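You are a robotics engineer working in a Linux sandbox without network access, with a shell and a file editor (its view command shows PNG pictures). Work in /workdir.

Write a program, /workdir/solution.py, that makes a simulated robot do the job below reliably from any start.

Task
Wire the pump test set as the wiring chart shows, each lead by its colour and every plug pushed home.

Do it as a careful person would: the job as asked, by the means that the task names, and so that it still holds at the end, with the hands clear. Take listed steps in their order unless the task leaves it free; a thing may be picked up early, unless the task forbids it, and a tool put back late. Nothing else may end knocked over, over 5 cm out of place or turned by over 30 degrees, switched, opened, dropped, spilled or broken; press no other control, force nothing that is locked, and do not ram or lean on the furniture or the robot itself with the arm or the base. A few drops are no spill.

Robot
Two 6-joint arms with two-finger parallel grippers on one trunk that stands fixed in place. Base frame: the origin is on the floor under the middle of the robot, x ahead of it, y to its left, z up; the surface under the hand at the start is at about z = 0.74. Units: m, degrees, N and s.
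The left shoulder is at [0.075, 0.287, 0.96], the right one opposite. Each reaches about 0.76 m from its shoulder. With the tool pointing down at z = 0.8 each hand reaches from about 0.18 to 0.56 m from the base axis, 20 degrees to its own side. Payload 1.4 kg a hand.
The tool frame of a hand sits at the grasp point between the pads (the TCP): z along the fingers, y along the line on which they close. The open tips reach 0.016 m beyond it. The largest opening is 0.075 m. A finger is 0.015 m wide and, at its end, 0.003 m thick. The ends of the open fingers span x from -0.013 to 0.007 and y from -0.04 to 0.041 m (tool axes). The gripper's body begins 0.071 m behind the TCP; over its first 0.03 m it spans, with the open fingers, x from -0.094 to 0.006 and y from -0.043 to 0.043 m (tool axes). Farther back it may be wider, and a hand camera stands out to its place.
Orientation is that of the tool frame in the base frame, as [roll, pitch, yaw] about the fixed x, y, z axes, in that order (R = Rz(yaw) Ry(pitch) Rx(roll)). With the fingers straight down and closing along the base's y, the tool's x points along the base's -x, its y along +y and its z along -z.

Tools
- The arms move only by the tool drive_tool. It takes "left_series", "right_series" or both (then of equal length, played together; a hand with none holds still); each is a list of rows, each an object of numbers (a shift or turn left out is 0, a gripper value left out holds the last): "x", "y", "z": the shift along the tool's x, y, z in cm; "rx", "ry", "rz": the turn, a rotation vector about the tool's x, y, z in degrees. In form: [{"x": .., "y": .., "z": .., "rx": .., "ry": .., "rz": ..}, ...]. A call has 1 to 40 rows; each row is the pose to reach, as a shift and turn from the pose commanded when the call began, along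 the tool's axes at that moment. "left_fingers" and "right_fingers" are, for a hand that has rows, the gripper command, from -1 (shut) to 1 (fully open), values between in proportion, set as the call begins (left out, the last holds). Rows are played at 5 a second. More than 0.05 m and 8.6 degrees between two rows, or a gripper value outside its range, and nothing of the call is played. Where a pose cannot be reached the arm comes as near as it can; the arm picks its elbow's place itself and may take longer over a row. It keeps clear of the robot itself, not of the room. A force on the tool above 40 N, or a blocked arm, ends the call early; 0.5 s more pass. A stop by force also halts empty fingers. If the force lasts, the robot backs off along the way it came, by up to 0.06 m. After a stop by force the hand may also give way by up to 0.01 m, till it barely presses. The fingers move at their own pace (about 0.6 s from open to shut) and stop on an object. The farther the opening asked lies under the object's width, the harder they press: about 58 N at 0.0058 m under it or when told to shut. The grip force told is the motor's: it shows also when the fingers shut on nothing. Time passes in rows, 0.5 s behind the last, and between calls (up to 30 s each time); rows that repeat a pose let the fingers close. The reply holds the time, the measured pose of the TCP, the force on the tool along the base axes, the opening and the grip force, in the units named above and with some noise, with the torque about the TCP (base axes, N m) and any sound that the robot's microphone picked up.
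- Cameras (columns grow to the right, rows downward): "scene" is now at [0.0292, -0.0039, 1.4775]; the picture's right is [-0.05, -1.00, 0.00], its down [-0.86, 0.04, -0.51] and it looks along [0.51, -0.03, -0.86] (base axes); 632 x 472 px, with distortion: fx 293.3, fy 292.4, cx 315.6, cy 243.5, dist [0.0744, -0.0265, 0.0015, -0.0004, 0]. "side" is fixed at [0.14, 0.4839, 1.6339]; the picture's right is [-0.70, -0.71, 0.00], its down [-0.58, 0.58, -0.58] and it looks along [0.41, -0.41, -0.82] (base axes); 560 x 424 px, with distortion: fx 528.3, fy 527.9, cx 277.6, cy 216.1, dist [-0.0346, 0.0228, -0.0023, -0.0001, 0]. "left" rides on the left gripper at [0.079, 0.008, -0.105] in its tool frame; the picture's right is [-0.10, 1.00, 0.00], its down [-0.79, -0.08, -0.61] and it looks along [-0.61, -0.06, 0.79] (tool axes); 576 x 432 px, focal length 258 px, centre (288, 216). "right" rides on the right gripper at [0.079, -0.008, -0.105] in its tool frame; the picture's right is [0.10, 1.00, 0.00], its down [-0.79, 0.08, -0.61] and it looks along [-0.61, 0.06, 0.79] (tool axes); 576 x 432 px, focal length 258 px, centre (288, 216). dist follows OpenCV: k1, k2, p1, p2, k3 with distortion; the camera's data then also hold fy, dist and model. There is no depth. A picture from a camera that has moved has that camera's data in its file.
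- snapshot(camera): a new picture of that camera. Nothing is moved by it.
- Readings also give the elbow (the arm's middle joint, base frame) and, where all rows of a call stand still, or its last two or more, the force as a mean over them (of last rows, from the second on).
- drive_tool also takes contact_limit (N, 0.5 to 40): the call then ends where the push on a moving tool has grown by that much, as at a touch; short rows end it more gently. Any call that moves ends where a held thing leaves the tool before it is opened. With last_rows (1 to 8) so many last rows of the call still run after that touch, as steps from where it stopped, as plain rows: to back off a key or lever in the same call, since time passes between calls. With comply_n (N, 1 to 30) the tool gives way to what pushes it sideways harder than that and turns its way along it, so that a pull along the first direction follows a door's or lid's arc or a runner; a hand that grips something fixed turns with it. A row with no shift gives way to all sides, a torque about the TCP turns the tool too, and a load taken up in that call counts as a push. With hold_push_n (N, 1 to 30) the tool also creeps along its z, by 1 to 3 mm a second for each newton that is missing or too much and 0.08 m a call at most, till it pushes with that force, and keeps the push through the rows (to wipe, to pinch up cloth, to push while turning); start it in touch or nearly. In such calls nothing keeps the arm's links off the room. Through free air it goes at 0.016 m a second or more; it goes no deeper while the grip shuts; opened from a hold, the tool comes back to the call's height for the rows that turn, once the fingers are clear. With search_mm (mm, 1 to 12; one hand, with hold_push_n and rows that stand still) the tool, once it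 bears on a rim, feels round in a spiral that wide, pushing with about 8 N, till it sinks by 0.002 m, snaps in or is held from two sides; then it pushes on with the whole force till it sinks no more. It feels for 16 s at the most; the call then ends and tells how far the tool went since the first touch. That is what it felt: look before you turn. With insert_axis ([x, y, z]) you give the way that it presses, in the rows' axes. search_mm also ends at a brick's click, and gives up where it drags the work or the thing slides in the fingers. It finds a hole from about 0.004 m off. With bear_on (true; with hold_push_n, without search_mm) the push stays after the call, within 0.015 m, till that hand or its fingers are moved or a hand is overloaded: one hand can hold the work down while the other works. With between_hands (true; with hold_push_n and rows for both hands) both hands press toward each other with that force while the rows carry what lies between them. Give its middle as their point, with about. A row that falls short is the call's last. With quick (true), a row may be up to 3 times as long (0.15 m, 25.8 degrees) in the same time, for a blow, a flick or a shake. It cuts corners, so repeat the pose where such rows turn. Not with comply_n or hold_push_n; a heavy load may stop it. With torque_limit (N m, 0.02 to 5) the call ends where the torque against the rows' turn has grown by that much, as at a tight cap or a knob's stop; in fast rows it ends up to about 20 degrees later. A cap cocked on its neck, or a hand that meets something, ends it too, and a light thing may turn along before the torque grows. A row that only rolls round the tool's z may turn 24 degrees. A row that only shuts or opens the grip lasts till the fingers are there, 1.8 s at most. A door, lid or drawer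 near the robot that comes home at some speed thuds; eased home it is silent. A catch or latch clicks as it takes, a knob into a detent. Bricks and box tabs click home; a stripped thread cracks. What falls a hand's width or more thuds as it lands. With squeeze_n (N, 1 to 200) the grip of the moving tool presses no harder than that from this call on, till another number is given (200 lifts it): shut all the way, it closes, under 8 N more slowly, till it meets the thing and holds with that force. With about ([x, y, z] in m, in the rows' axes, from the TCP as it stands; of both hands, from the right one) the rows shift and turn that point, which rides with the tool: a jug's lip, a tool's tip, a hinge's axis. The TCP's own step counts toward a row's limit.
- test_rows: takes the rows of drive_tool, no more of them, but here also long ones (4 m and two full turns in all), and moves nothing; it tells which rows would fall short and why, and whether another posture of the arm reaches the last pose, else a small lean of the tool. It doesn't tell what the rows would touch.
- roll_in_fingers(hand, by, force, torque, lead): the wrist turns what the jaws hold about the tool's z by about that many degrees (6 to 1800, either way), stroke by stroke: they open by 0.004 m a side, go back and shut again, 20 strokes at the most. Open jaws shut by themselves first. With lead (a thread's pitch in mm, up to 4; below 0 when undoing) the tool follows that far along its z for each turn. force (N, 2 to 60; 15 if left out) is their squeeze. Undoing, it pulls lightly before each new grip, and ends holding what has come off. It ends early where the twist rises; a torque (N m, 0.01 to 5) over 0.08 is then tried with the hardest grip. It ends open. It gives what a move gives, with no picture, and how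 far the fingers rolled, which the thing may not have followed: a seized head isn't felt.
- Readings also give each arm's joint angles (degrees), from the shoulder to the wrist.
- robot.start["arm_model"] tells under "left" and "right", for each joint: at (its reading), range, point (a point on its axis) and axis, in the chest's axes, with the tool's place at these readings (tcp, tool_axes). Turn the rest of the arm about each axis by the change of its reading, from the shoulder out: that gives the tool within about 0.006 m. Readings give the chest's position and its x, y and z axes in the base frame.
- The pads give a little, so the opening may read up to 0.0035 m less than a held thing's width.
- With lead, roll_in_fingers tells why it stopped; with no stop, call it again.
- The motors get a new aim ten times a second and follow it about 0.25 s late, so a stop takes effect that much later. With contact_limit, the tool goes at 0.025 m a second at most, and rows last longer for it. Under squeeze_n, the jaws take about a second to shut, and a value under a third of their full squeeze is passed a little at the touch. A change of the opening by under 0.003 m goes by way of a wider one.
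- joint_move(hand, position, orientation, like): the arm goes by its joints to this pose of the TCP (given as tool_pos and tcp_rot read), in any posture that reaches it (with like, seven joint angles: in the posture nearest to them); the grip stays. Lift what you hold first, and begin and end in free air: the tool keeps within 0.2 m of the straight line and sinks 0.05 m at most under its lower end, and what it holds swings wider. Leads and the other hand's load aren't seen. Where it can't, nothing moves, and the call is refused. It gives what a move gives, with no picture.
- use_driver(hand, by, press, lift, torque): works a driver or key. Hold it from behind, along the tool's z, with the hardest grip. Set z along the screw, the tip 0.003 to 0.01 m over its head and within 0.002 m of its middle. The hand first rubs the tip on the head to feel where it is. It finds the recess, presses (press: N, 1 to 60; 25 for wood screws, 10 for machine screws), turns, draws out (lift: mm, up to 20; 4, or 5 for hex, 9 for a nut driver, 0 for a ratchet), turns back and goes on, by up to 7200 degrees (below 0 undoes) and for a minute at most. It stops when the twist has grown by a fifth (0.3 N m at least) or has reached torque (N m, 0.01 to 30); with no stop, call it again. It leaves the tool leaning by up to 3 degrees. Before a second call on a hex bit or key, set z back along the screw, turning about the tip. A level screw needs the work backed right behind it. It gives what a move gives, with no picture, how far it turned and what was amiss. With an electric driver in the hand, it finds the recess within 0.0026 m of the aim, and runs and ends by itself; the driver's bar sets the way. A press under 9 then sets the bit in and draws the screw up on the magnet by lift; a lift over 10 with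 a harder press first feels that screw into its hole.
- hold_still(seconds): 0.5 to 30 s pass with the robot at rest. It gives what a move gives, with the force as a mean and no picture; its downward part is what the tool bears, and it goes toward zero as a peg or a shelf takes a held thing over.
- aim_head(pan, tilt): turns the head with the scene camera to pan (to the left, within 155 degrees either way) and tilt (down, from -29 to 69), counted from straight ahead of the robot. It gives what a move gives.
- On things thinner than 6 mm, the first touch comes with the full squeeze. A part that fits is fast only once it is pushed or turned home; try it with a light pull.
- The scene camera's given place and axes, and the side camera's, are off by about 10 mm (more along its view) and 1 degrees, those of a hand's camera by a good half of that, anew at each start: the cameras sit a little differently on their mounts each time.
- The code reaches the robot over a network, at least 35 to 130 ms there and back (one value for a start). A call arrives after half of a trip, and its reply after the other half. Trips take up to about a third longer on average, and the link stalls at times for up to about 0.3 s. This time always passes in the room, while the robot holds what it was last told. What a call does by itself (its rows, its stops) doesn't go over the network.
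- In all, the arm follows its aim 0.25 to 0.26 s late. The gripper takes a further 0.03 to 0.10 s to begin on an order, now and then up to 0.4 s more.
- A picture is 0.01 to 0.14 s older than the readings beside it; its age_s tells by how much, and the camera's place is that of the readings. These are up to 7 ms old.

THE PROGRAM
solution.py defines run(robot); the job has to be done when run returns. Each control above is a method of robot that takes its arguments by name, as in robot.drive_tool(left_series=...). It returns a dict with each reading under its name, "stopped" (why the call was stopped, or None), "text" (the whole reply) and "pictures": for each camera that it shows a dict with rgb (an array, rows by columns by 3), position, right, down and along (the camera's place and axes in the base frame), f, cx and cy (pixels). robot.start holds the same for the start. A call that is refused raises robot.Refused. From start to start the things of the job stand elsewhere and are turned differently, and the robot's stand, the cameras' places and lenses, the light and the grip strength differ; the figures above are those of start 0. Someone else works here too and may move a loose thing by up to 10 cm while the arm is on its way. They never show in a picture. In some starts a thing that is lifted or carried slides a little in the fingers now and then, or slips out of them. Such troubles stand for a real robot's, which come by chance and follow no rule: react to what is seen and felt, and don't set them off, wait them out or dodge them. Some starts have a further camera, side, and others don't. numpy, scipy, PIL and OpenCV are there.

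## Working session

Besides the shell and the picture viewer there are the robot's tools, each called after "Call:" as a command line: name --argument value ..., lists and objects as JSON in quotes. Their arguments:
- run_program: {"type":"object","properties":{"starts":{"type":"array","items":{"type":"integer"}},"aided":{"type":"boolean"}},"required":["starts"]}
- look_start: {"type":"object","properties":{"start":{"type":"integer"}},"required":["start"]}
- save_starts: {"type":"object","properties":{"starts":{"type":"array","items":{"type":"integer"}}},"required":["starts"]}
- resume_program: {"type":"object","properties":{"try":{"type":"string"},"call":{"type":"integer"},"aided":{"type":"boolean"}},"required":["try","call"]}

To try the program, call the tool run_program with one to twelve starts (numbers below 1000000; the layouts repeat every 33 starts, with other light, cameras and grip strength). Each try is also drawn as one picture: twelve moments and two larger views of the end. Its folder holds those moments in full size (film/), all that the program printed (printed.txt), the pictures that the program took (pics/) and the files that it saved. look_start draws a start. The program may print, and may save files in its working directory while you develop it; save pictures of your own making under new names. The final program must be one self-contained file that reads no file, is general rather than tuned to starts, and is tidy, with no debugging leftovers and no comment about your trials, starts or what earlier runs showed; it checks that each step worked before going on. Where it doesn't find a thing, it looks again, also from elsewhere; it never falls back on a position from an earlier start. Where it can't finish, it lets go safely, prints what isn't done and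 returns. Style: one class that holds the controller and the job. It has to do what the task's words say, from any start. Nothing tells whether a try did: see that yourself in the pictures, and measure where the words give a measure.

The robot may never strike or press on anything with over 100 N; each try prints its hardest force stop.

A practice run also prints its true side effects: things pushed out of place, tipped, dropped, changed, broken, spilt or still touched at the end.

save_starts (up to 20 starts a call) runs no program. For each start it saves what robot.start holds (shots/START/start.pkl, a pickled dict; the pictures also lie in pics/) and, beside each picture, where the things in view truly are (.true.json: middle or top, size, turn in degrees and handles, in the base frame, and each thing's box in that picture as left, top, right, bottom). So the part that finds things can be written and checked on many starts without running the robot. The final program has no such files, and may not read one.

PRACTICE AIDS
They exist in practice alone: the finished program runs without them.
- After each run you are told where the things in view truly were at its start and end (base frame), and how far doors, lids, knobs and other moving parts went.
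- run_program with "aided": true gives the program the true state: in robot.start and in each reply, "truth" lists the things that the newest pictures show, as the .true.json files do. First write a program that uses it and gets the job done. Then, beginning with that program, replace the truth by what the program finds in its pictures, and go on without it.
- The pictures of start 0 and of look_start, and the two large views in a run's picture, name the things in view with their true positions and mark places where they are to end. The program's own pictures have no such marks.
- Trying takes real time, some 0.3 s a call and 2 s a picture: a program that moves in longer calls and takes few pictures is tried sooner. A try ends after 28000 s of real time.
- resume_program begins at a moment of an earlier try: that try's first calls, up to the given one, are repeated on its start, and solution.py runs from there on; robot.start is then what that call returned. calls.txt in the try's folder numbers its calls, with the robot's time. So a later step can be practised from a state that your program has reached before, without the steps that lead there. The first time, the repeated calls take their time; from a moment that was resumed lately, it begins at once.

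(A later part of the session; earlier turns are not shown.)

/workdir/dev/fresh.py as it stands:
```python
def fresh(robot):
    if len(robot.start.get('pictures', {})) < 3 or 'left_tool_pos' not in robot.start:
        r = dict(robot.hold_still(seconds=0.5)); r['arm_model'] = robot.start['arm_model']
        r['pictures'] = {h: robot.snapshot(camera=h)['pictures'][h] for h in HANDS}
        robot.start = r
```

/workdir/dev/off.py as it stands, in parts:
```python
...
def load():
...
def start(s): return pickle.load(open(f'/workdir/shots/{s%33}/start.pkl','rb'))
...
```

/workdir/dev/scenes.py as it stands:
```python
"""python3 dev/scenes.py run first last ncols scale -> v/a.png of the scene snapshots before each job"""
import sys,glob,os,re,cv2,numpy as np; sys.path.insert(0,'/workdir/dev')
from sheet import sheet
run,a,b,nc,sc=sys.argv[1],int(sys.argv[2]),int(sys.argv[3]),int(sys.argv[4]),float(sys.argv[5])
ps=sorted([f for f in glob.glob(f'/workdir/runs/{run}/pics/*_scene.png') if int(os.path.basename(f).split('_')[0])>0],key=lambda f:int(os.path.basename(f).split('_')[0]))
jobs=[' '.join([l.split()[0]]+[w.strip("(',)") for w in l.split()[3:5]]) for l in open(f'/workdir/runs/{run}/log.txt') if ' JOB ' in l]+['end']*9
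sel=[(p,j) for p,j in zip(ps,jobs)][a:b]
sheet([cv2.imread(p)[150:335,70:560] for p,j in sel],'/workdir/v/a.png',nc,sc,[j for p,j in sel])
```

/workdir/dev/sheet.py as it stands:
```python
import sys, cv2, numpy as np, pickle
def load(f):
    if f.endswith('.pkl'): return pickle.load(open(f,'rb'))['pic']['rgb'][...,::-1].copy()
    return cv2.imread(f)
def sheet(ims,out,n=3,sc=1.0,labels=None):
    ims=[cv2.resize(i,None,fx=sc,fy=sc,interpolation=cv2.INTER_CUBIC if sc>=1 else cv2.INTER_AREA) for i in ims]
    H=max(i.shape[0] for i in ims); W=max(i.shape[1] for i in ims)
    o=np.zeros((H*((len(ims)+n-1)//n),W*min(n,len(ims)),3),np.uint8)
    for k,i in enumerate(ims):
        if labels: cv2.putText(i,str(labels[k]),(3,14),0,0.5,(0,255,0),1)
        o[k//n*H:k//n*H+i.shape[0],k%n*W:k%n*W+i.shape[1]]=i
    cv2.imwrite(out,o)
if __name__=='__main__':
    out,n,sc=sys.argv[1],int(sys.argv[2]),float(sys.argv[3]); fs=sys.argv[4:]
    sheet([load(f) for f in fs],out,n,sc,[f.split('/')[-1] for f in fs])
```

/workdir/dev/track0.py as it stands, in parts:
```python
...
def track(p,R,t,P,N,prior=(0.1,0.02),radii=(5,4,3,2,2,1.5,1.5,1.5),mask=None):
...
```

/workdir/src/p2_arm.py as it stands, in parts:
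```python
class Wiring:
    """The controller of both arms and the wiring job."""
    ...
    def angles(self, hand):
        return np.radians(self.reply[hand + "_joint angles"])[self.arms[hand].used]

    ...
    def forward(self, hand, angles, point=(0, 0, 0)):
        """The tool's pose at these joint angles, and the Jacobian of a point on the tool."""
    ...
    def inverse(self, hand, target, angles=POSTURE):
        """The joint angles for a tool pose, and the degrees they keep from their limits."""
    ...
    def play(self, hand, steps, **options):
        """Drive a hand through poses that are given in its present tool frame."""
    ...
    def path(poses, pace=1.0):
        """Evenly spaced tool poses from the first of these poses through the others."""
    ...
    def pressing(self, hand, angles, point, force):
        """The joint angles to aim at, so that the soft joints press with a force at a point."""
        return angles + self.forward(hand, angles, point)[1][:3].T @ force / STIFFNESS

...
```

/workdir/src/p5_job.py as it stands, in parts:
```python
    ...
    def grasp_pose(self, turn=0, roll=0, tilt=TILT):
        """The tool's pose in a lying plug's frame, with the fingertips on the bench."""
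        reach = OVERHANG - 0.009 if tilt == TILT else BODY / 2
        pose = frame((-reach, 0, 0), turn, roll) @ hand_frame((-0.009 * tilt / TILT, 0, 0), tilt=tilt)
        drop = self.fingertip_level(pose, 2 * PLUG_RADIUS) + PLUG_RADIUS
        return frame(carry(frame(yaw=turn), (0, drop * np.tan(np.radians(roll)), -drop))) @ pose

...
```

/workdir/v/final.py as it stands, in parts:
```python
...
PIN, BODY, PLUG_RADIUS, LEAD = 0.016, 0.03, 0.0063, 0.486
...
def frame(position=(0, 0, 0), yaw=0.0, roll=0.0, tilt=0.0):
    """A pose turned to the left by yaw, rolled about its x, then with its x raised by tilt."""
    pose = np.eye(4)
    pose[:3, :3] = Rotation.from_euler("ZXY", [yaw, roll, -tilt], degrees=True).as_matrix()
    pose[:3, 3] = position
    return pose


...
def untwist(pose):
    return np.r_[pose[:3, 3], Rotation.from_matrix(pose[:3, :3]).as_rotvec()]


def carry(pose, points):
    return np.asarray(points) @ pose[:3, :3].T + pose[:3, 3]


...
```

View /workdir/v/a.png

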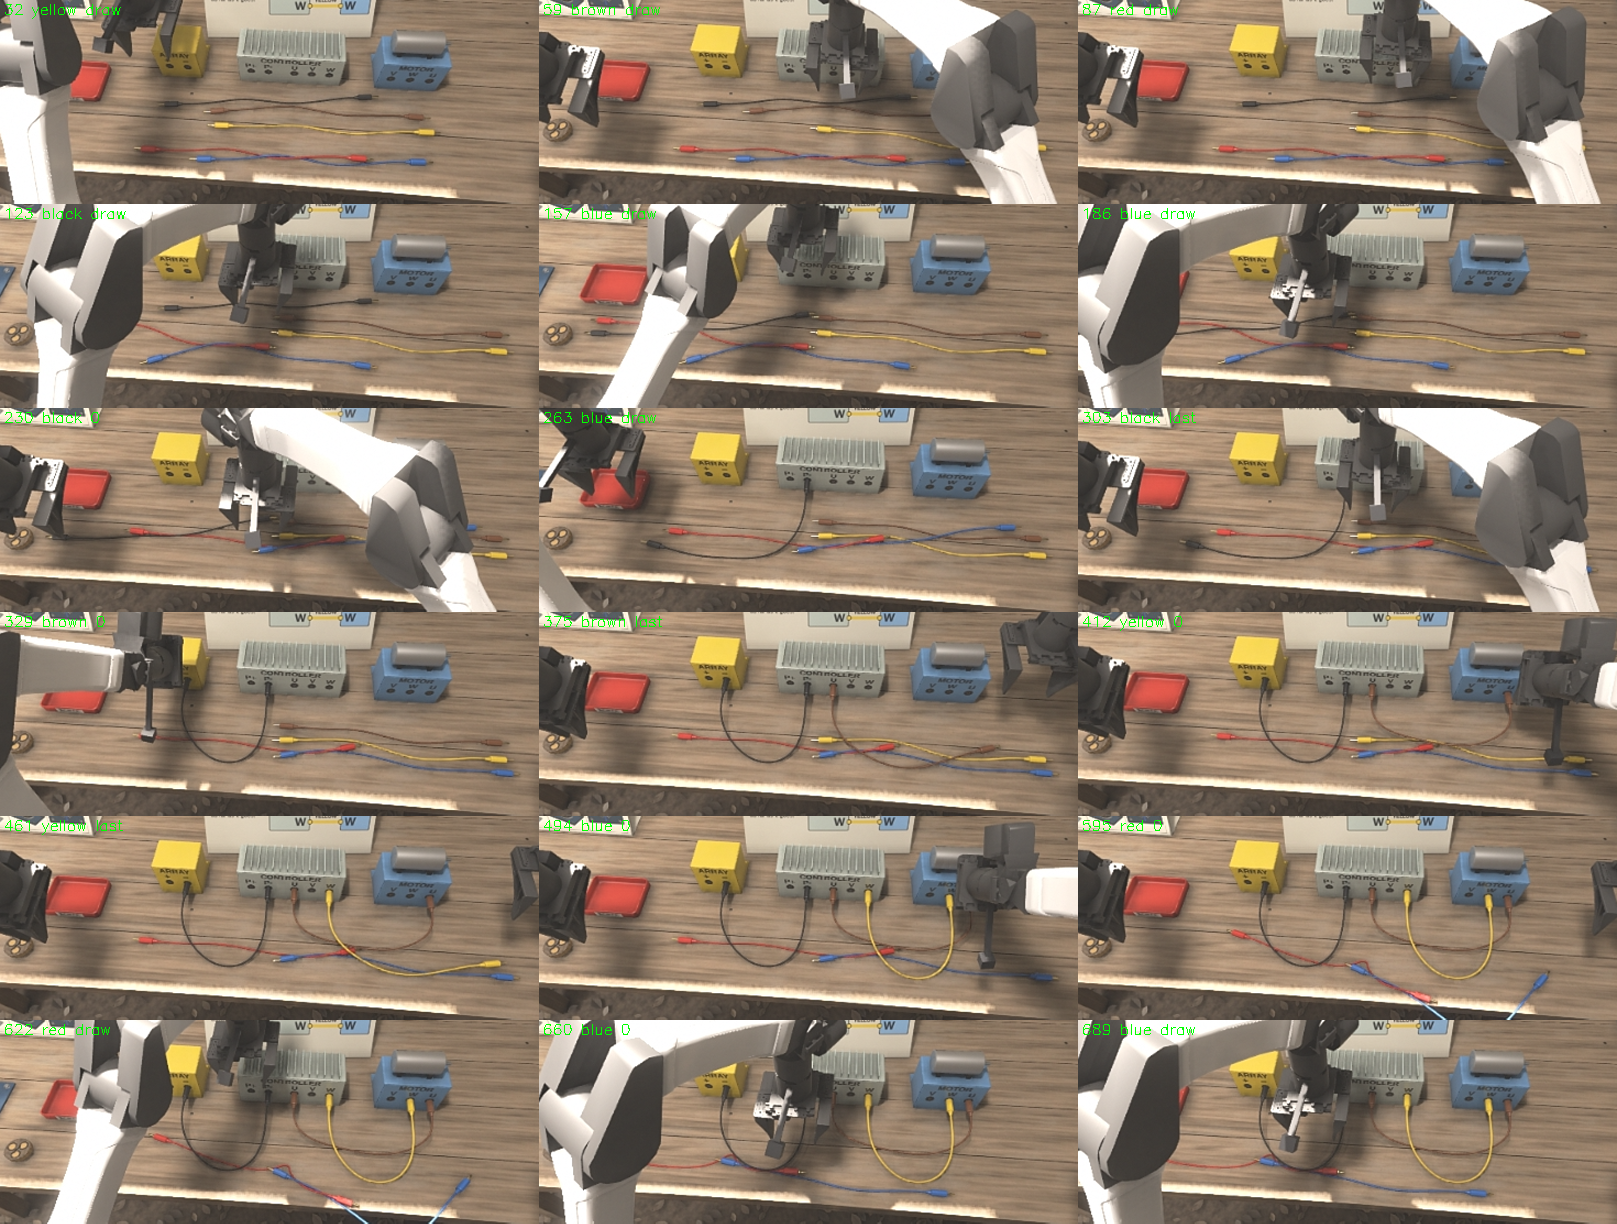

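```bash
cd /workdir && show(){ echo "== $1 $2"; awk -v a=$2 -v b=$3 '$1>=a && $1<=b' runs/$1/log.txt | grep "depth\|!!\|JOB\|gap" | sed 's/  */ /g; s/depth //' | cut -c1-125; }; show 024_start7 285 365; show 024_start6 753 860; show 024_start3 303 375
```

```text
== 024_start7 285
285 t507 JOB ('black', 'last') [392.9 410.1 741.1 y80.8 p0.0] ARRA _ left direct turn=0 tilt=37 lean=0 roll=0 cost=0
295 t524 gap 0.0122 56.3
301 t532 grip 0.8 [-1.3] [-2.7, 0.4, 0.0] [(0.465, 0.247, 0.787)]
303 t534 before -5.4 [ 0.1 -0.8] [2.4, -2.0, -1.4] [(0.474, 0.25, 0.785)]
304 t538 felt 11.8 [-3. -2.3] [6.4, -1.5, -1.8] [(0.491, 0.249, 0.783)]
305 t543 25 13.8 [-1.3 -2.7] [1.3, -0.7, 2.0] [(0.493, 0.249, 0.783)]
306 t546 !! stopped in row 12 (left hand): the arm was blocked; the commanded pose None [-7.5, -0.2, 1.1]
306 t546 32 16.3 [-2.3 1.2] [-7.5, -0.2, 1.1] [(0.495, 0.249, 0.786)]
309 t550 grip 1.4 [-2.1] [-0.7, -0.2, -1.8] [(0.47, 0.253, 0.786)]
315 t556 before -6.8 [ 0.2 -4.1] [0.5, 0.2, -3.0] [(0.472, 0.25, 0.782)]
316 t560 felt 2.1 [-0.5 -4.4] [-2.9, 1.4, 0.7] [(0.481, 0.249, 0.782)]
320 t564 grip 0.8 [-2.2] [1.2, 0.3, -0.5] [(0.469, 0.25, 0.786)]
323 t567 before -5.8 [-0.1 0.7] [-1.3, 0.0, 0.2] [(0.473, 0.248, 0.787)]
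324 t572 felt 2.2 [-1.7 -1.4] [-0.4, 0.5, 2.7] [(0.481, 0.248, 0.786)]
328 t575 grip 0.7 [-2.2] [1.2, 1.1, 0.7] [(0.471, 0.25, 0.788)]
330 t577 before -6.1 [ 3.1 -1.2] [-1.1, 0.0, 0.6] [(0.474, 0.251, 0.786)]
331 t582 felt 3.0 [ 0.7 -6. ] [-5.8, 0.8, 2.8] [(0.483, 0.249, 0.782)]
334 t584 grip 1.1 [-1.8] [4.0, 1.2, 0.4] [(0.472, 0.25, 0.787)]
337 t588 before -6.1 [-3.3 -0.8] [-1.1, 0.1, -0.8] [(0.473, 0.248, 0.785)]
338 t592 felt 12.4 [-3.4 -2.7] [3.7, -0.2, -1.2] [(0.491, 0.248, 0.783)]
339 t596 25 13.4 [-3.3 -2.9] [0.9, 0.3, 0.4] [(0.492, 0.248, 0.783)]
340 t599 !! stopped in row 12 (left hand): the arm was blocked; the commanded pose None [-7.1, 0.4, 1.1]
340 t599 32 11.7 [-1.9 -0.3] [-7.1, 0.4, 1.1] [(0.49, 0.248, 0.786)]
344 t604 grip 2.0 [-2.3] [0.4, -0.1, 0.1] [(0.469, 0.251, 0.786)]
346 t606 before -6.1 [ 0.2 -5. ] [1.3, -0.2, 2.6] [(0.472, 0.249, 0.78)]
347 t610 felt 13.1 [ 0.1 -2.1] [0.2, 0.1, -0.6] [(0.491, 0.248, 0.783)]
348 t615 25 13.5 [-1.2 -2. ] [-2.3, 0.4, -0.5] [(0.492, 0.248, 0.783)]
349 t618 !! stopped in row 13 (left hand): the arm was blocked; the commanded pose None [-9.5, 1.3, 3.1]
349 t618 32 16.0 [ 0.3 -1.1] [-9.5, 1.3, 3.1] [(0.493, 0.248, 0.784)]
365 t640 JOB ('black', 'last') [440.3 407.2 742.4 y61.8 p0.0] ARRA _ left direct turn=0 tilt=37 lean=0 roll=0 cost=0
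== 024_start6 753
753 t1171 JOB ('red', 0) [389.1 37.9 745.7 y-83.9 p-0.0] CONT P+ left direct turn=0 tilt=37 lean=0 roll=0 cost=0
790 t1213 gap 0.012 56.9
796 t1222 grip -2.9 [-1.4] [-0.8, -0.6, 1.3] [(0.43, 0.099, 0.783)]
802 t1228 before -9.5 [ 0.2 -4.6] [-2.8, 0.4, 0.2] [(0.431, 0.101, 0.777)]
803 t1233 felt -8.6 [ 0.5 -6.7] [-9.2, 0.4, 3.5] [(0.431, 0.102, 0.776)]
807 t1236 grip -3.0 [-1.4] [-1.4, 1.7, -2.4] [(0.431, 0.104, 0.781)]
813 t1242 before -8.0 [ 0.6 -6.3] [-10.1, 0.7, 5.1] [(0.432, 0.101, 0.778)]
814 t1246 felt -6.5 [ -0.1 -12.5] [-10.3, -0.2, 3.9] [(0.432, 0.101, 0.774)]
822 t1253 grip 0.2 [0.] [-1.3, -1.6, 0.8] [(0.433, 0.096, 0.789)]
828 t1260 before -7.1 [ 1.4 -0.4] [-4.4, 2.2, -0.9] [(0.431, 0.103, 0.783)]
829 t1264 felt -1.3 [-2.1 -1.1] [-2.9, 0.1, 4.6] [(0.436, 0.099, 0.783)]
835 t1269 grip 0.8 [0.2] [-0.3, 1.3, 0.7] [(0.43, 0.1, 0.783)]
839 t1274 before -5.3 [ 2.7 -2. ] [1.7, -2.0, 0.3] [(0.431, 0.102, 0.781)]
840 t1278 felt -4.5 [ 4.2 -5.5] [0.8, -1.5, 1.7] [(0.431, 0.104, 0.778)]
844 t1281 grip -2.1 [0.7] [2.7, 0.2, 1.3] [(0.428, 0.101, 0.782)]
850 t1288 before -7.8 [-3.2 -2.9] [3.2, -1.6, -1.0] [(0.431, 0.097, 0.778)]
851 t1292 felt -6.5 [-1.7 -4.4] [-1.8, -1.0, -0.4] [(0.431, 0.097, 0.777)]
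855 t1296 grip -1.9 [0.6] [-1.5, 1.2, -0.6] [(0.431, 0.098, 0.782)]
== 024_start3 303
303 t508 JOB ('yellow', 0) [428.0 -37.6 743.7 y79.1 p0.0] CONT W right direct turn=0 tilt=37 lean=-8 roll=0 cost=3
327 t534 gap 0.0119 52.3
333 t542 grip -3.9 [-1.2] [-1.3, -0.4, 1.2] [(0.424, -0.13, 0.783)]
339 t547 before -6.1 [-1.1 -2.3] [0.1, 0.7, -1.2] [(0.431, -0.131, 0.781)]
340 t552 felt -5.7 [-1.5 -6.7] [-3.3, 0.2, 1.6] [(0.431, -0.131, 0.778)]
345 t556 grip -4.3 [-1.2] [-2.4, -3.5, 0.4] [(0.427, -0.132, 0.783)]
349 t560 before -5.2 [ 0.1 -3.8] [-1.8, -0.9, -0.9] [(0.431, -0.127, 0.779)]
350 t564 felt -4.8 [ -1.2 -10. ] [-2.1, 0.4, 1.9] [(0.431, -0.128, 0.775)]
354 t568 grip -4.3 [-1.2] [0.5, -0.7, -0.9] [(0.426, -0.13, 0.782)]
356 t570 before -6.0 [-0.1 1.6] [-1.1, 0.8, -0.4] [(0.43, -0.128, 0.785)]
357 t574 felt -5.0 [-0.1 -3.7] [-8.1, -2.9, 2.3] [(0.431, -0.128, 0.781)]
360 t577 grip -4.7 [-1.2] [1.8, 1.4, -1.0] [(0.43, -0.129, 0.785)]
363 t580 before -6.8 [ 2.5 -2.1] [-1.5, -2.0, 0.5] [(0.431, -0.126, 0.782)]
364 t585 felt -5.5 [ 2. -9.6] [-2.9, -1.2, 2.1] [(0.431, -0.125, 0.775)]
368 t588 grip -4.7 [-1.2] [1.8, 0.7, -0.6] [(0.428, -0.128, 0.784)]
371 t591 before -5.6 [-1.8 -0.7] [-1.2, -0.9, 0.2] [(0.433, -0.131, 0.783)]
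372 t596 felt 7.6 [-1.2 0.1] [1.5, 1.1, 1.1] [(0.446, -0.131, 0.784)]
373 t600 !! snap [-2.1, 0.6, 5.8]
373 t600 25 9.8 [-1.5 -0.3] [-2.1, 0.6, 5.8] [(0.448, -0.13, 0.784)]
374 t604 seated 10.0 [-1.4 -0.1] [-1.4, -0.7, 3.7] [(0.448, -0.13, 0.784)]
```

```bash
cd /workdir && sed -n 303,307p runs/024_start7/calls.txt && cat > solution.py <<'E'
import numpy as np
def run(robot):
    def show(tag, r):
        t=[(t['centre'],t['yaw'],t['tilt']) for t in r.get('truth') or [] if t['name']=='black plug' and t['centre'][1]>0.15]
        print(tag, round(r['time_s'],1), r['left_tool_pos'], r['left_tcp_rot'], r['left_force'], r.get('heard'), r.get('stopped'), t)
    show('start', robot.start)
    for n in (22, 30):
        r=robot.drive_tool(left_series=[{}]*10, hold_push_n=n, insert_axis=[-0.8,0,0.6]); show('hold',r)
        print(r['text'][:700])
        if r.get('heard'): break
    r=robot.drive_tool(left_series=[{}]*2); show('rest',r)
E
```

```text
303 534.2 s drive_tool
304 538.5 s drive_tool
305 543.0 s drive_tool
306 546.0 s drive_tool
307 549.0 s drive_tool
```

Call:
resume_program --try "024_start7" --call 304 --aided true

```text
start 7: the program ran to its end; ended at 540 s after 3 calls; force stops 1, the hardest at 40 N; side effects: ts black lead a is still touched; picture: runs/025_start7/film.png
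truly, at the start (base frame, m): blue patch lead middle [0.276, -0.064, 0.743]; blue plug middle [0.344, 0.145, 0.746], turned -36.0 degrees; blue plug middle [0.299, -0.284, 0.746], turned -163.0 degrees; red patch lead middle [0.318, -0.003, 0.743]; red plug middle [0.309, 0.225, 0.746], turned 3.0 degrees; red plug middle [0.33, -0.231, 0.746], turned 2.0 degrees; yellow patch lead middle [0.406, -0.148, 0.743]; yellow plug middle [0.378, 0.076, 0.746], turned 15.0 degrees; yellow plug middle [0.42, -0.374, 0.746], turned 6.0 degrees; black patch lead middle [0.384, 0.01, 0.743]; black plug middle [0.367, 0.237, 0.746], turned 6.0 degrees; black plug middle [0.41, -0.215, 0.746], turned 11.0 degrees; brown patch lead middle [0.466, 0.039, 0.743]; brown plug middle [0.474, 0.267, 0.746], turned -2.0 degrees; brown plug middle [0.459, -0.189, 0.746], turned -2.0 degrees
truly, at the end (base frame, m): blue patch lead middle [0.358, -0.222, 0.743]; blue plug middle [0.328, 0.004, 0.747], turned 11.0 degrees; blue plug middle [0.368, -0.449, 0.746], turned -179.0 degrees; red patch lead middle [0.338, 0.283, 0.743]; red plug middle [0.361, 0.508, 0.746], turned 0.0 degrees; red plug middle [0.313, 0.059, 0.746], turned 1.0 degrees; yellow patch lead middle [0.436, -0.01, 0.766]; yellow plug middle [0.344, 0.126, 0.75], turned -14.0 degrees; yellow plug middle [0.374, -0.2, 0.747], turned -33.0 degrees; black patch lead middle [0.384, 0.158, 0.767]; black plug middle [0.491, 0.249, 0.787], turned -93.0 degrees; black plug middle [0.498, 0.06, 0.785], turned 91.0 degrees; brown patch lead middle [0.412, -0.153, 0.764]; brown plug middle [0.498, 0.0, 0.785], turned -88.0 degrees; brown plug middle [0.498, -0.302, 0.785], turned 90.0 degrees; scrap tray middle [0.475,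 0.51, 0.752], turned -90.0 degrees
start 535.1 [0.4831, 0.2484, 0.791] [-177.3, 41.1, -177.3] [7.4, -1.2, -3.0] None None [([0.491, 0.248, 0.784], -87.0, 93)]
hold 537.7 [0.4895, 0.2505, 0.7942] [-178.6, 31.3, -178.7] [-20.5, 1.6, 14.5] None None [([0.494, 0.249, 0.786], -92.0, 86)]
time_s: 537.7
left_tool_pos: [0.4895, 0.2505, 0.7942]
left_tcp_rot: [-178.6, 31.3, -178.7]
left_force: [-20.5, 1.6, 14.5]
left_mean force: [-15.29, 0.34, 9.23]
left_wrist_torque: [-0.05, -0.55, 0.02]
left_finger_gap: 0.0124
left_finger_force: 57.1
left_joint angles: [7.0, 30.5, 0.0, 114.1, 4.1, 92.9, 7.1]
left_elbow: [0.2143, 0.2802, 1.1877]
right_tool_pos: [0.2393, -0.4132, 0.9602]
right_tcp_rot: [177.4, 7.4, 178.6]
right_force: [-0.3, 0.6, -0.4]
right_mean force: [-0.04, 0.28, -0.1]
right_wrist_torque: [0.02, -0.04, -0.03]
right_finger_gap: 0.0235
right_finger_force: 0.0
right_joint angles: [-31.1, -9.5, 0.0, 116.9, 67.4, 84.1, -29.5]
right_elbow: [0.0401, -0.2889, 1.2195]
left joints allo
hold 539.2 [0.4855, 0.2495, 0.7963] [-178.6, 27.8, -178.3] [0.9, -1.6, -1.3] None stopped in row 5 (left hand): the force on the tool passed its limit at 40 N (the readings are from after the stop); the commanded pose is now the measured one [([0.491, 0.249, 0.787], -93.0, 85)]
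time_s: 539.2
left_tool_pos: [0.4855, 0.2495, 0.7963]
left_tcp_rot: [-178.6, 27.8, -178.3]
left_force: [0.9, -1.6, -1.3]
left_mean force: [-29.09, 0.63, 17.55]
left_wrist_torque: [0.04, 0.17, 0.0]
left_finger_gap: 0.0124
left_finger_force: 56.7
left_joint angles: [7.0, 31.3, 0.0, 110.7, 10.3, 92.6, 7.7]
left_elbow: [0.2169, 0.2813, 1.1867]
right_tool_pos: [0.2396, -0.4129, 0.9601]
right_tcp_rot: [177.4, 7.4, 178.7]
right_force: [-0.1, 0.5, -0.4]
right_mean force: [0.14, 0.36, 0.02]
right_wrist_torque: [0.01, 0.0, -0.04]
right_finger_gap: 0.0235
right_finger_force: 0.0
right_joint angles: [-30.9, -9.4, 0.0, 116.9, 67.4, 84.1, -29.5]
right_elbow: [0.0401, -0.2889, 1.2195]
left joints allow a t
rest 540.2 [0.4856, 0.2496, 0.7962] [-178.6, 27.8, -178.3] [1.0, -0.5, 1.0] None None [([0.491, 0.249, 0.787], -93.0, 85)]
```

```bash
cd /workdir && cat dev/fresh.py; ls dev; python3 - <<'E'
import pickle
d=pickle.load(open('/workdir/shots/7/start.pkl','rb')); print(d['text'][-900:] if 'text' in d else d.keys())
E
```

```text
def fresh(robot):
    if len(robot.start.get('pictures', {})) < 3 or 'left_tool_pos' not in robot.start:
        r = dict(robot.hold_still(seconds=0.5)); r['arm_model'] = robot.start['arm_model']
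        r['pictures'] = {h: robot.snapshot(camera=h)['pictures'][h] for h in HANDS}
        robot.start = r
a1.py
a2.py
a3.py
a4.py
a5.py
b1.py
b10.py
b11.py
b2.py
b3.py
b4.py
b5.py
b6.py
b7.py
b8.py
b9.py
base.py
base2.py
base3.py
base4.py
c1.py
c2.py
c3.py
c4.py
c5.py
c6.py
c7.py
face0.py
fresh.py
ins.py
kin.py
m1.py
near.py
off.py
rv.py
scenes.py
sheet.py
sum.sh
t1.py
t10.py
t11.py
t12.py
t13.py
t2.py
t3.py
t4.py
t5.py
t6.py
t7.py
t8.py
t9.py
track0.py
util.py
v1.py
v2.py
v3.py
wrap.py
time_s: 0.0
left_tool_pos: [0.3019, 0.1406, 1.0058]
left_tcp_rot: [-179.8, -0.2, 179.8]
left_force: [0.1, 0.0, 1.1]
left_wrist_torque: [-0.01, -0.01, 0.0]
left_finger_gap: 0.0749
left_finger_force: 0.1
left_joint angles: [29.0, 12.4, 0.0, 84.9, 82.7, 89.8, 28.9]
left_elbow: [0.1258, 0.2646, 1.218]
right_tool_pos: [0.2993, -0.1415, 1.0051]
right_tcp_rot: [-179.6, -1.2, -179.9]
right_force: [0.5, -0.8, -0.1]
right_wrist_torque: [0.02, 0.03, 0.0]
right_finger_gap: 0.0751
right_finger_force: 0.0
right_joint angles: [29.2, 13.0, 0.0, 84.6, 83.7, 89.8, 29.1]
right_elbow: [0.1298, -0.2603, 1.2168]
chest position: [-0.0001, -0.0001, 0.96]
chest axes: [[1.0, -0.0004, 0.0], [0.0004, 1.0, 0.0], [0.0, 0.0, 1.0]]
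head pan, tilt: [-6.6, 61.2]
```

```bash
cd /workdir && cat > dev/x1.py <<'E'
np.set_printoptions(precision=4, suppress=True, linewidth=200)
def run(robot):
    fresh(robot); w=Wiring(robot); hand='left'
    def show(tag):
        r=w.reply
        t=[(t['centre'],t['yaw'],t['tilt']) for t in r.get('truth') or [] if t['name']=='black plug' and t['centre'][1]>0.15]
        print(tag, r['left_tool_pos'], r['left_tcp_rot'], r['left_force'], r['left_wrist_torque'], r.get('heard'), (r.get('stopped') or '')[:200], t)
    show('start')
    tip=carry(inv(w.grasp_pose()),(PIN,0,0)); axis=np.array([1.,0,0])
    q=w.angles(hand); start=w.forward(hand,q)[0]; last=start; 
    print(np.degrees(q))
    q4=w.inverse(hand, frame(axis*0.004)@start, q)[0]
    f0=0
    for f in (10,16,20,24,28,32,36):
        rows=[w.forward(hand,w.pressing(hand,q4,tip,axis*g))[0] for g in np.linspace(f0,f,4)[1:]]
        w.play(hand,[inv(last)@r for r in rows]); last=rows[-1]; f0=f
        show(f); e=untwist(inv(w.forward(hand,w.angles(hand))[0])@last); print('    lag',(e[:3]*1000).round(1),np.degrees(e[3:]).round(1), 'joint', np.degrees(w.pressing(hand,q4,tip,axis*f)-w.angles(hand)).round(1))
        if w.reply['stopped'] or w.reply.get('heard'): break
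E
cat src/p*.py dev/fresh.py dev/x1.py > solution.py
```

```text
(no output)
```

Call:
resume_program --try "024_start7" --call 304 --aided true

```text
start 7: the program ran to its end; ended at 540 s after 5 calls; force stops 0; side effects: ts black lead a is still touched; picture: runs/026_start7/film.png
truly, at the start (base frame, m): blue patch lead middle [0.276, -0.064, 0.743]; blue plug middle [0.344, 0.145, 0.746], turned -36.0 degrees; blue plug middle [0.299, -0.284, 0.746], turned -163.0 degrees; red patch lead middle [0.318, -0.003, 0.743]; red plug middle [0.309, 0.225, 0.746], turned 3.0 degrees; red plug middle [0.33, -0.231, 0.746], turned 2.0 degrees; yellow patch lead middle [0.406, -0.148, 0.743]; yellow plug middle [0.378, 0.076, 0.746], turned 15.0 degrees; yellow plug middle [0.42, -0.374, 0.746], turned 6.0 degrees; black patch lead middle [0.384, 0.01, 0.743]; black plug middle [0.367, 0.237, 0.746], turned 6.0 degrees; black plug middle [0.41, -0.215, 0.746], turned 11.0 degrees; brown patch lead middle [0.466, 0.039, 0.743]; brown plug middle [0.474, 0.267, 0.746], turned -2.0 degrees; brown plug middle [0.459, -0.189, 0.746], turned -2.0 degrees
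truly, at the end (base frame, m): blue patch lead middle [0.358, -0.222, 0.743]; blue plug middle [0.328, 0.004, 0.747], turned 11.0 degrees; blue plug middle [0.368, -0.449, 0.746], turned -179.0 degrees; red patch lead middle [0.338, 0.283, 0.743]; red plug middle [0.361, 0.508, 0.746], turned 0.0 degrees; red plug middle [0.313, 0.059, 0.746], turned 1.0 degrees; yellow patch lead middle [0.435, -0.01, 0.766]; yellow plug middle [0.34, 0.123, 0.751], turned -7.0 degrees; yellow plug middle [0.374, -0.2, 0.747], turned -33.0 degrees; black patch lead middle [0.384, 0.158, 0.763]; black plug middle [0.492, 0.248, 0.784], turned -87.0 degrees; black plug middle [0.498, 0.06, 0.785], turned 91.0 degrees; brown patch lead middle [0.412, -0.153, 0.764]; brown plug middle [0.498, 0.0, 0.785], turned -88.0 degrees; brown plug middle [0.498, -0.302, 0.785], turned 90.0 degrees; scrap tray middle [0.475, 0.51, 0.752], turned -90.0 degrees
start [0.4832, 0.2488, 0.7912] [-177.3, 41.1, -177.2] [6.2, -0.7, -4.6] [0.02, 0.19, 0.0] None  [([0.491, 0.248, 0.784], -87.0, 93)]
[  7.7  27.1 126.9 -15.   94.2   7.9]
10 [0.4861, 0.2502, 0.7931] [-177.6, 41.3, -177.3] [-4.8, 0.7, -4.7] [-0.07, 0.34, -0.01] None  [([0.491, 0.249, 0.784], -87.0, 93)]
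    lag [-84.4  -6.2  -0.1] [  1.1 -16.   -1.7] joint [ -0.3  -0.6  -3.3 -12.1   0.8   0.1]
16 [0.4846, 0.2491, 0.7912] [-177.6, 40.6, -177.5] [-0.4, -0.3, -0.2] [0.04, 0.07, -0.01] None stopped in row 3 (left hand): the arm was blocked; the commanded pose is now the measured one [([0.492, 0.248, 0.784], -87.0, 93)]
    lag [-138.3   -6.9  -14.4] [  1.5 -26.7  -2.9] joint [ -0.7  -1.7  -4.8 -20.3   1.6   0.2]
```

```bash
cd /workdir && cat > dev/x1.py <<'E'
np.set_printoptions(precision=4, suppress=True, linewidth=200)
def press(w, hand, point, axes, profile):
    angles = w.angles(hand)
    start = w.forward(hand, angles)[0]
    def aim(stage):
        q = w.inverse(hand, frame(axes[:, 0] * stage[0]) @ start, angles)[0]
        return inv(start) @ w.forward(hand, w.pressing(hand, q, point, axes @ stage[1:]))[0]
    steps, stages = [], np.array([(0, 0, 0, 0), *profile], float)
    for a, b in zip(stages, stages[1:]):
        ch = untwist(inv(aim(a)) @ aim(b))
        count = max(norm(ch[:3]) / 0.045, norm(ch[3:]) / 0.14, abs(b - a)[0] / 0.0025)
        steps += [aim(s) for s in np.linspace(a, b, int(count) + 2)[1:]]
    w.play(hand, steps); return len(steps)
def run(robot):
    fresh(robot); w=Wiring(robot); hand=HAND
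    def show(tag):
        r=w.reply
        t=[(t['centre'],t['yaw'],t['tilt']) for t in r.get('truth') or [] if t['name'].endswith('plug') and norm(np.subtract(t['centre'],r[hand+'_tool_pos']))<0.025]
        print(tag, r[hand+'_tool_pos'], r[hand+'_tcp_rot'], r[hand+'_force'], r.get('heard'), (r.get('stopped') or '')[:50], t)
    show('start')
    tip=carry(inv(w.grasp_pose()),(PIN,0,0))
    for prof in PROFS:
        n=press(w,hand,tip,np.eye(3),prof); show(n)
        if w.reply.get('heard'): break
d=.004
def cone(f,s): return ((d,f,0,0),(d,f,0,s),(d,f,s,0),(d,f,0,-s),(d,f,-s,0),(d,f,0,0),(d-.001,0,0,0))
def plain(f): return ((d,f,0,0),(d,f,0,0),(d-.001,0,0,0))
E
(cat src/p*.py dev/fresh.py dev/x1.py; echo "HAND='left'; PROFS=[cone(24,4),cone(28,5),cone(32,6)]") > solution.py
```

```text
(no output)
```

Call:
resume_program --try "024_start7" --call 304 --aided true

```text
start 7: the program ran to its end; ended at 543 s after 5 calls; force stops 0; side effects: ts black lead a is still touched; picture: runs/027_start7/film.png
truly, at the start (base frame, m): blue patch lead middle [0.276, -0.064, 0.743]; blue plug middle [0.344, 0.145, 0.746], turned -36.0 degrees; blue plug middle [0.299, -0.284, 0.746], turned -163.0 degrees; red patch lead middle [0.318, -0.003, 0.743]; red plug middle [0.309, 0.225, 0.746], turned 3.0 degrees; red plug middle [0.33, -0.231, 0.746], turned 2.0 degrees; yellow patch lead middle [0.406, -0.148, 0.743]; yellow plug middle [0.378, 0.076, 0.746], turned 15.0 degrees; yellow plug middle [0.42, -0.374, 0.746], turned 6.0 degrees; black patch lead middle [0.384, 0.01, 0.743]; black plug middle [0.367, 0.237, 0.746], turned 6.0 degrees; black plug middle [0.41, -0.215, 0.746], turned 11.0 degrees; brown patch lead middle [0.466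, 0.039, 0.743]; brown plug middle [0.474, 0.267, 0.746], turned -2.0 degrees; brown plug middle [0.459, -0.189, 0.746], turned -2.0 degrees
truly, at the end (base frame, m): blue patch lead middle [0.358, -0.222, 0.743]; blue plug middle [0.328, 0.004, 0.747], turned 11.0 degrees; blue plug middle [0.368, -0.449, 0.746], turned -179.0 degrees; red patch lead middle [0.338, 0.283, 0.743]; red plug middle [0.361, 0.508, 0.746], turned 0.0 degrees; red plug middle [0.313, 0.059, 0.746], turned 1.0 degrees; yellow patch lead middle [0.436, -0.01, 0.766]; yellow plug middle [0.344, 0.126, 0.75], turned -8.0 degrees; yellow plug middle [0.374, -0.2, 0.747], turned -33.0 degrees; black patch lead middle [0.387, 0.158, 0.766]; black plug middle [0.497, 0.249, 0.786], turned -92.0 degrees; black plug middle [0.498, 0.06, 0.785], turned 91.0 degrees; brown patch lead middle [0.412, -0.153, 0.764]; brown plug middle [0.498, 0.0, 0.785], turned -88.0 degrees; brown plug middle [0.498, -0.302, 0.785], turned 90.0 degrees; scrap tray middle [0.475, 0.51, 0.752], turned -90.0 degrees
start [0.4832, 0.2488, 0.7912] [-177.3, 41.1, -177.2] [6.2, -0.7, -4.6] None  [([0.491, 0.248, 0.784], -87.0, 93)]
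18 [0.4857, 0.249, 0.7909] [-177.5, 40.9, -177.8] [-1.8, 0.6, 1.1] None  [([0.494, 0.249, 0.784], -88.0, 93)]
21 [0.4902, 0.2487, 0.7948] [-178.0, 41.1, -178.1] [-3.7, -0.7, -3.4] snap stopped in row 9 (left hand): the arm was blocked; [([0.497, 0.249, 0.786], -92.0, 87)]
```

```bash
cd /workdir && cat > dev/track.py <<'E'
"""python3 dev/track.py run colour : true places of its plugs whenever they change while in a socket"""
import sys,glob,pickle,os,numpy as np
run,col=sys.argv[1:3]; last={}
for f in sorted(glob.glob(f'/workdir/runs/{run}/m*.pickle'),key=lambda f:int(os.path.basename(f)[1:-7])):
    m=pickle.load(open(f,'rb'))
    for t in m['truth'] or []:
        if t['name']==col+' plug' and abs(t['centre'][2]-.785)<.003 and t['centre'][0]>.435:
            k=round(t['centre'][1],2)
            if last.get(k)!=t['centre'][0]: print(os.path.basename(f)[1:-7],m['stage'],t['centre'],end=' | '); last[k]=t['centre'][0]
print()
E
python3 dev/track.py 024_start7 brown; python3 dev/track.py 024_start6 black; grep -h '!!' runs/024_start[67]/log.txt | grep -v "  snap" | cut -c1-130; grep -h seated runs/024*/log.txt | awk '{print $(NF-2)}' | sort | uniq -c; python3 dev/scenes.py 024_start7 5 23 3 1.1
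```

```text
196 brown [0.47, 0.001, 0.784] | 207 survey [0.498, 0.0, 0.785] | 233 brown [0.471, -0.305, 0.786] | 245 black [0.498, -0.302, 0.785] | 421 survey [0.497, -0.001, 0.785] | 421 survey [0.496, -0.302, 0.785] | 447 survey [0.495, -0.302, 0.785] | 495 survey [0.496, -0.003, 0.786] | 500 blue [0.494, -0.302, 0.785] | 
334 survey [0.448, 0.06, 0.785] | 372 brown [0.448, 0.249, 0.785] | 619 brown [0.444, 0.06, 0.784] | 789 red [0.442, 0.06, 0.785] | 
365 t614      !! stopped in row 12 (left hand): the arm was blocked; the commanded pose snap [-0.6, -0.7, -1.5]
517 t814      !! stopped in row 10 (right hand): the arm was blocked; the commanded pos None [-1.5, 0.0, -0.6]
614 t946      !! stopped in row 2 (left hand): the arm was blocked; the commanded pose  None [-3.1, 3.1, 8.0]
1050 t1594      !! stopped in row 12 (left hand): the arm was blocked (hand on something  None [-6.3, 2.8, 1.2]
1058 t1611      !! stopped in row 12 (left hand): the arm was blocked; the commanded pose None [-8.4, 4.6, 0.4]
1068 t1630      !! stopped in row 12 (left hand): the force on the tool passed its limit  None [-7.2, 3.5, 0.7]
1085 t1664      !! stopped in row 12 (left hand): the arm was blocked (hand on something  None [-7.6, 3.7, 1.3]
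1159 t1788      !! stopped in row 13 (left hand): the arm was blocked; the commanded pose snap [-3.6, 3.7, -1.7]
237 t438      !! stopped in row 12 (right hand): the arm was blocked; the commanded pos snap [-6.7, 0.6, 2.6]
306 t546      !! stopped in row 12 (left hand): the arm was blocked; the commanded pose None [-7.5, -0.2, 1.1]
340 t599      !! stopped in row 12 (left hand): the arm was blocked; the commanded pose None [-7.1, 0.4, 1.1]
349 t618      !! stopped in row 13 (left hand): the arm was blocked; the commanded pose None [-9.5, 1.3, 3.1]
442 t783      !! stopped in row 6 (right hand): the arm was blocked; the commanded pose None [2.8, 2.9, -0.7]
     20 [(0.448,
     17 [(0.498,
```

View /workdir/v/a.png

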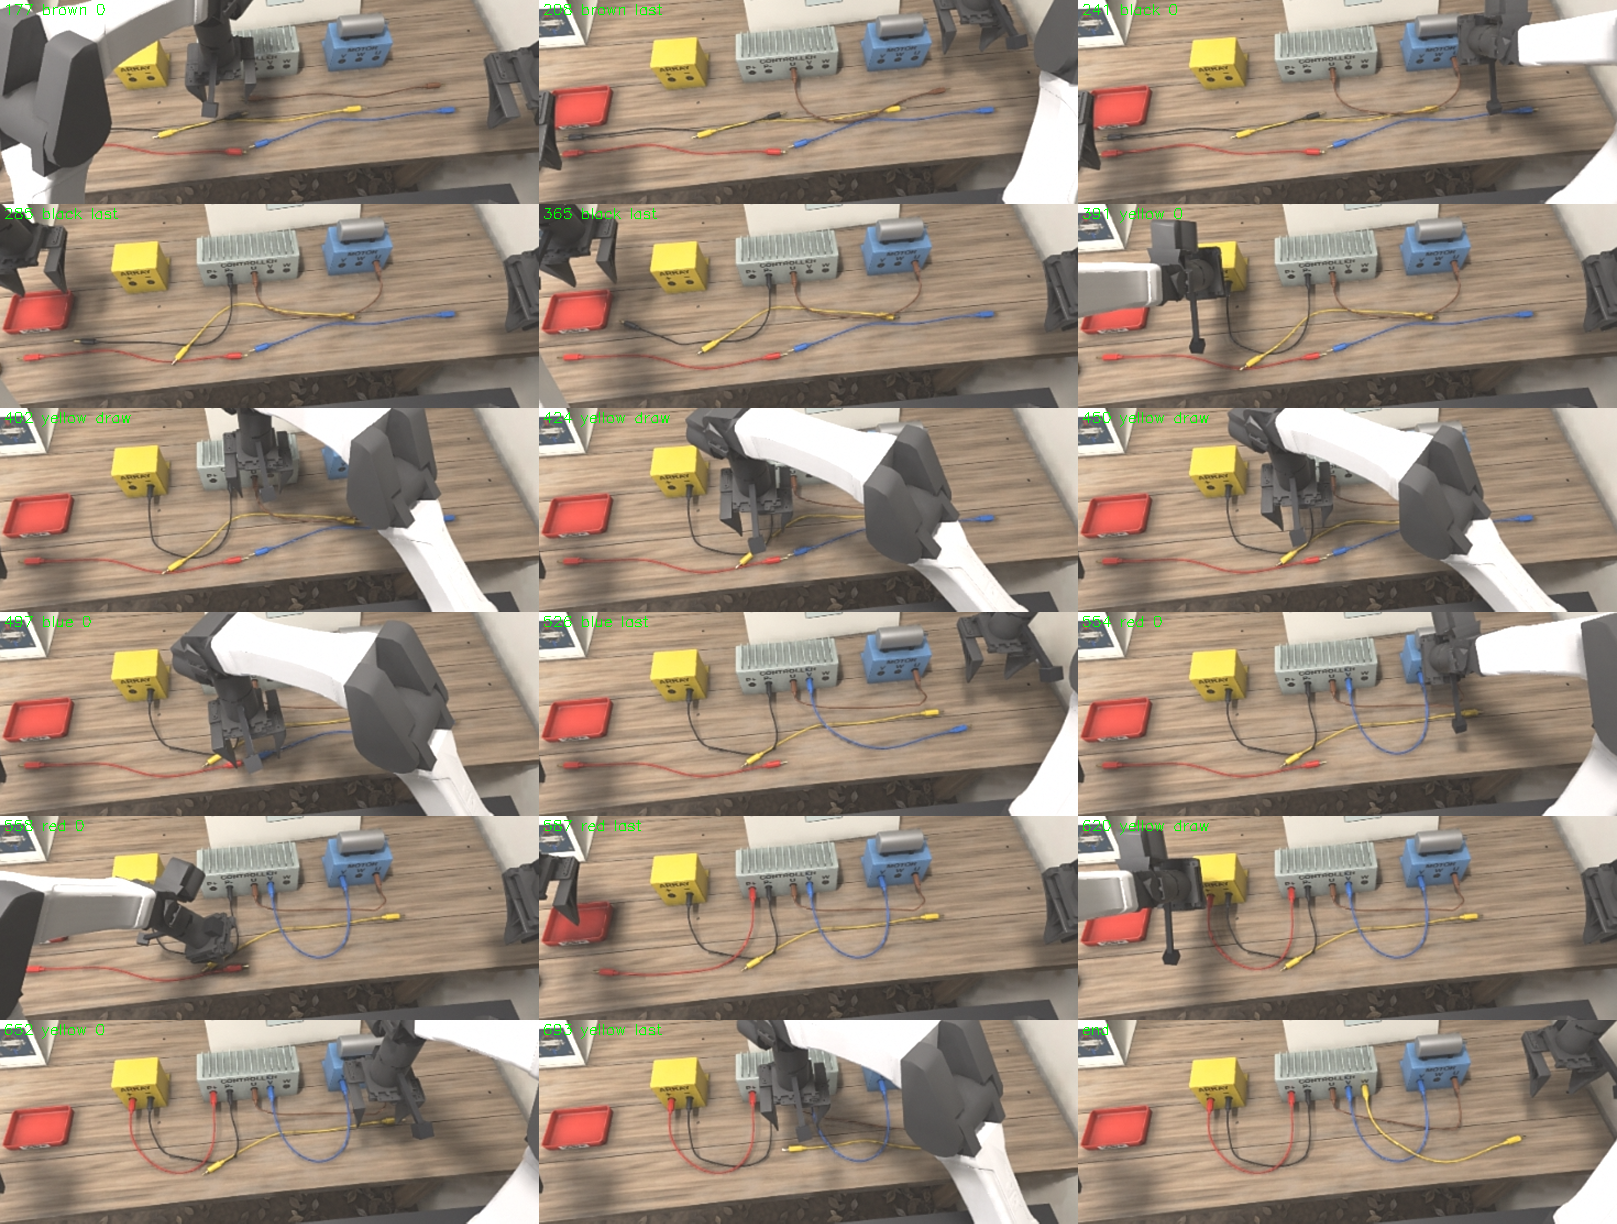

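```bash
cd /workdir && awk '$1>=391 && $1<=500' runs/024_start7/log.txt | grep -v " pan \| see " | cut -c1-140; echo; awk '$1>=585 && $1<=620' runs/024_start6/log.txt | cut -c1-140
```

```text
391 t683 JOB ('yellow', 0) [381.4 18.6 746.7 y99.5 p0.0] CONT W right direct turn=0 tilt=37 lean=0 roll=0 cost=0
397 t698   >> Setback: the yellow plug is not where it was.
398 t699   done 4
401 t705 survey 3 yellow[318 212 y120]1.68 yellow[396 -227 y-108]1.45
402 t705 JOB ('yellow', 'draw') [396.3 -227.0 746.5 y-107.9 p-0.0] right lay turn=180 tilt=37 lean=0 roll=0 cost=8
412 t721      landed [-2.7 -0.8] shift [ 0.2 -0.1] tips 0.7409 [-1.6, -0.7, 4.8]
413 t723      gap 0.0116 56.8
415 t742   >> Setback: the right hand fell short of its aim.
416 t744   >> Setback: the right hand fell short of its aim.
418 t746   done 4
423 t756 survey 5 yellow[401 -309 y-99]1.66 yellow[322 138 y131]1.61
424 t756 JOB ('yellow', 'draw') [401.1 -308.9 746.7 y-99.1 p-0.0] right lay turn=15 tilt=37 lean=0 roll=0 cost=4
438 t775      landed [-4.1  2. ] shift [ 0.7 -1. ] tips 0.7418 [-2.4, -0.4, 5.1]
439 t777      gap 0.0117 56.8
441 t780   >> Setback: the right hand fell short of its aim.
442 t783      !! stopped in row 6 (right hand): the arm was blocked; the commanded pose None [2.8, 2.9, -0.7]
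442 t783   >> Setback: the right hand was stopped in row 6 (right hand): the arm was blocked; the commanded pose is now the measured one.
444 t785   done 4
449 t796 survey 5 yellow[325 135 y124]1.56 yellow[404 -325 y-92]1.56
450 t796 JOB ('yellow', 'draw') [403.8 -324.8 748.6 y-91.5 p-0.0] right lay turn=0 tilt=37 lean=0 roll=0 cost=0
464 t815      landed [-8.1  5.2] shift [ 1.5 -3.5] tips 0.7424 [1.2, 0.5, 4.7]
471 t822      settle 6 3.2 [ 0.4 -0.4 -0.5]
475 t825      landed [-3.3  4.5] shift [ 1.6 -5. ] tips 0.7423 [3.9, 3.3, 5.3]
482 t832      settle 6 3.6 [ 0.8 -0.4 -0.6]
486 t834      landed [-1.   3.4] shift [ 0.9 -3.5] tips 0.7419 [6.9, 5.3, 4.8]
487 t836      gap 0.0117 56.5
489 t840   >> Setback: the right hand fell short of its aim.
490 t841   >> Setback: the right hand fell short of its aim.
492 t843   done 4
496 t853   >> Setback: the right hand fell short of its aim.
497 t853 JOB ('blue', 0) [334.7 16.1 746.3 y103.0 p0.0] CONT V right direct turn=0 tilt=37 lean=0 roll=0 cost=0

585 t912 JOB ('red', 0) [407.0 41.6 745.3 y-81.7 p-0.0] CONT P+ left direct turn=0 tilt=37 lean=0 roll=0 cost=8
589 t920      see 589 [411.9 29.4 741.5 y-75.6 p-7.9] in tool [ 0.8  0.4 98. ] 0.52 0.99
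595 t927      see 595 [410.5 32.6 743.4 y-77.0 p-8.8] in tool [ 0.9 -4.7 40.4] 0.59 0.93
601 t933      settle 6 6.4 [ 0.6  1.1 -0.8]
603 t935      see 603 [411.6 38.7 737.2 y-72.7 p-12.0] in tool [-2.5 -1.9 35.2] 0.63 0.86
603 t935      landed [12.4  0.6] shift [-3.2 -1.9] tips 0.7486 [-10.0, 8.6, 32.4]
610 t942      settle 6 6.3 [ 0.5  0.8 -0.2]
612 t943      see 612 [410.9 50.3 734.6 y-71.5 p-14.1] in tool [-4.   0.1 36.9] 0.59 0.93
612 t943      landed [10.  -1.6] shift [-1.3 -1.5] tips 0.7463 [-3.0, 0.5, 26.3]
614 t946      !! stopped in row 2 (left hand): the arm was blocked; the commanded pose  None [-3.1, 3.1, 8.0]
614 t946   >> Setback: the left hand was stopped in row 2 (left hand): the arm was blocked; the commanded pose is now the measured one.
615 t947   done 6
616 t947 JOB ('brown', 1) [402.9 -468.9 744.1 y-88.1 p-0.0] MOTO U right direct turn=0 tilt=37 lean=0 roll=0 cost=0
619 t956      see 619 [368.1 -492.9 752.2 y-80.9 p1.7] in tool [-10.6 -33.7  94.6] 0.21 0.15
```

```bash
cd /workdir && python3 dev/scenes.py 024_start3 3 15 3 1.1; awk '$1>=154 && $1<=280' runs/024_start3/log.txt | grep -v " pan \|depth" | cut -c1-140
```

```text
154 t286 JOB ('red', 'draw') [293.4 199.5 742.8 y122.1 p0.0] left lay turn=180 tilt=37 lean=0 roll=0 cost=8
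157 t295      see 157 [292.9 196.0 747.2 y121.1 p1.6] in tool [39.8  0.7 61.3] 0.46 0.84
159 t299      see 159 [290.1 197.4 750.0 y121.4 p3.4] in tool [28.2 -2.2 15.3] 0.46 0.81
164 t304      see 164 [288.9 199.9 750.4 y121.3 p3.7] in tool [19.1  1.4 -6.7] 0.49 0.61
164 t304      landed [-5.7  0.5] shift [ 0.5 -0.2] tips 0.7416 [-4.3, 3.4, 12.2]
165 t306      gap 0.0118 51.3
166 t307   >> Setback: there is no place to lay the plug down.
173 t342   laid [253.9 197.6 746.3 y90.0 p0.0] wish [290.2 197.6 748.6 y121.3 p0.0]
174 t344   done 0
182 t366 survey 8 red[246 209 y103]1.63 red[437 -229 y-74]1.61
183 t366 JOB ('red', 0) [436.8 -228.6 744.9 y-73.6 p-0.0] CONT P+ left direct turn=0 tilt=37 lean=8 roll=0 cost=3
187 t380      see 187 [441.3 -249.2 751.4 y-73.7 p-0.3] in tool [-7.2 -9.8 95.1] 0.60 1.00
189 t384      see 189 [439.9 -246.9 755.5 y-72.9 p-0.2] in tool [-2.7 -1.3 38.5] 0.61 0.95
200 t395      see 200 [439.7 -243.5 757.1 y-72.6 p-1.0] in tool [-13.3   0.6  25.9] 0.60 0.88
200 t395      landed [6.  0.8] shift [-2.9 -1. ] tips 0.7515 [1.8, -2.2, 4.8]
207 t402      settle 6 2.3 [-0.   0.1 -0. ]
216 t409      see 216 [439.3 -239.1 757.2 y-73.0 p-1.3] in tool [-16.4   2.4  26.7] 0.68 0.95
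216 t409      landed [-0.6 -1.6] shift [-1.3 -0.4] tips 0.7504 [-4.6, 6.8, 6.8]
217 t411      gap 0.0118 52.2
220 t415      see 220 [415.8 42.7 867.8 y-0.8 p0.1] in tool [-16.1  -0.2  26.4] 0.45 0.00
223 t419      see 223 [441.6 49.1 786.5 y0.3 p-1.2] in tool [-13.7  -0.3  24. ] 0.42 0.00
227 t426      !!  snap [-0.8, -0.9, 2.6]
230 t433   done 1
233 t436 survey 3 red[210 250 y131]1.58
234 t436 JOB ('red', 'last') [210.4 249.8 745.6 y131.1 p0.0] ARRA * right direct turn=0 tilt=37 lean=0 roll=20 cost=4
238 t446      see 238 [199.5 265.6 753.7 y131.1 p2.6] in tool [-6.  -6.1 90.9] 0.64 1.00
240 t451      see 240 [198.2 265.6 755.8 y131.0 p3.0] in tool [-6.3 -1.6 41.3] 0.69 1.00
246 t457      settle 6 8.2 [0.2 0.2 0.4]
256 t465   >> Setback: the bench was not felt.
257 t466   done 1
258 t466 JOB ('red', 'last') [198.2 265.6 755.1 y131.0 p0.0] ARRA * right direct turn=0 tilt=37 lean=0 roll=20 cost=4
260 t467      see 260 [200.6 266.0 751.2 y130.4 p4.0] in tool [13.9 -3.3 82.8] 0.68 1.00
262 t471      see 262 [198.7 265.7 756.6 y130.1 p3.9] in tool [-10.2   0.7  42. ] 0.64 0.98
268 t477      settle 6 1.4 [ 0.2  0.1 -0.1]
278 t486   >> Setback: the bench was not felt.
279 t487   done 1
280 t487 JOB ('red', 'last') [198.7 265.7 755.5 y130.1 p0.0] ARRA * right direct turn=0 tilt=37 lean=0 roll=20 cost=4
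```

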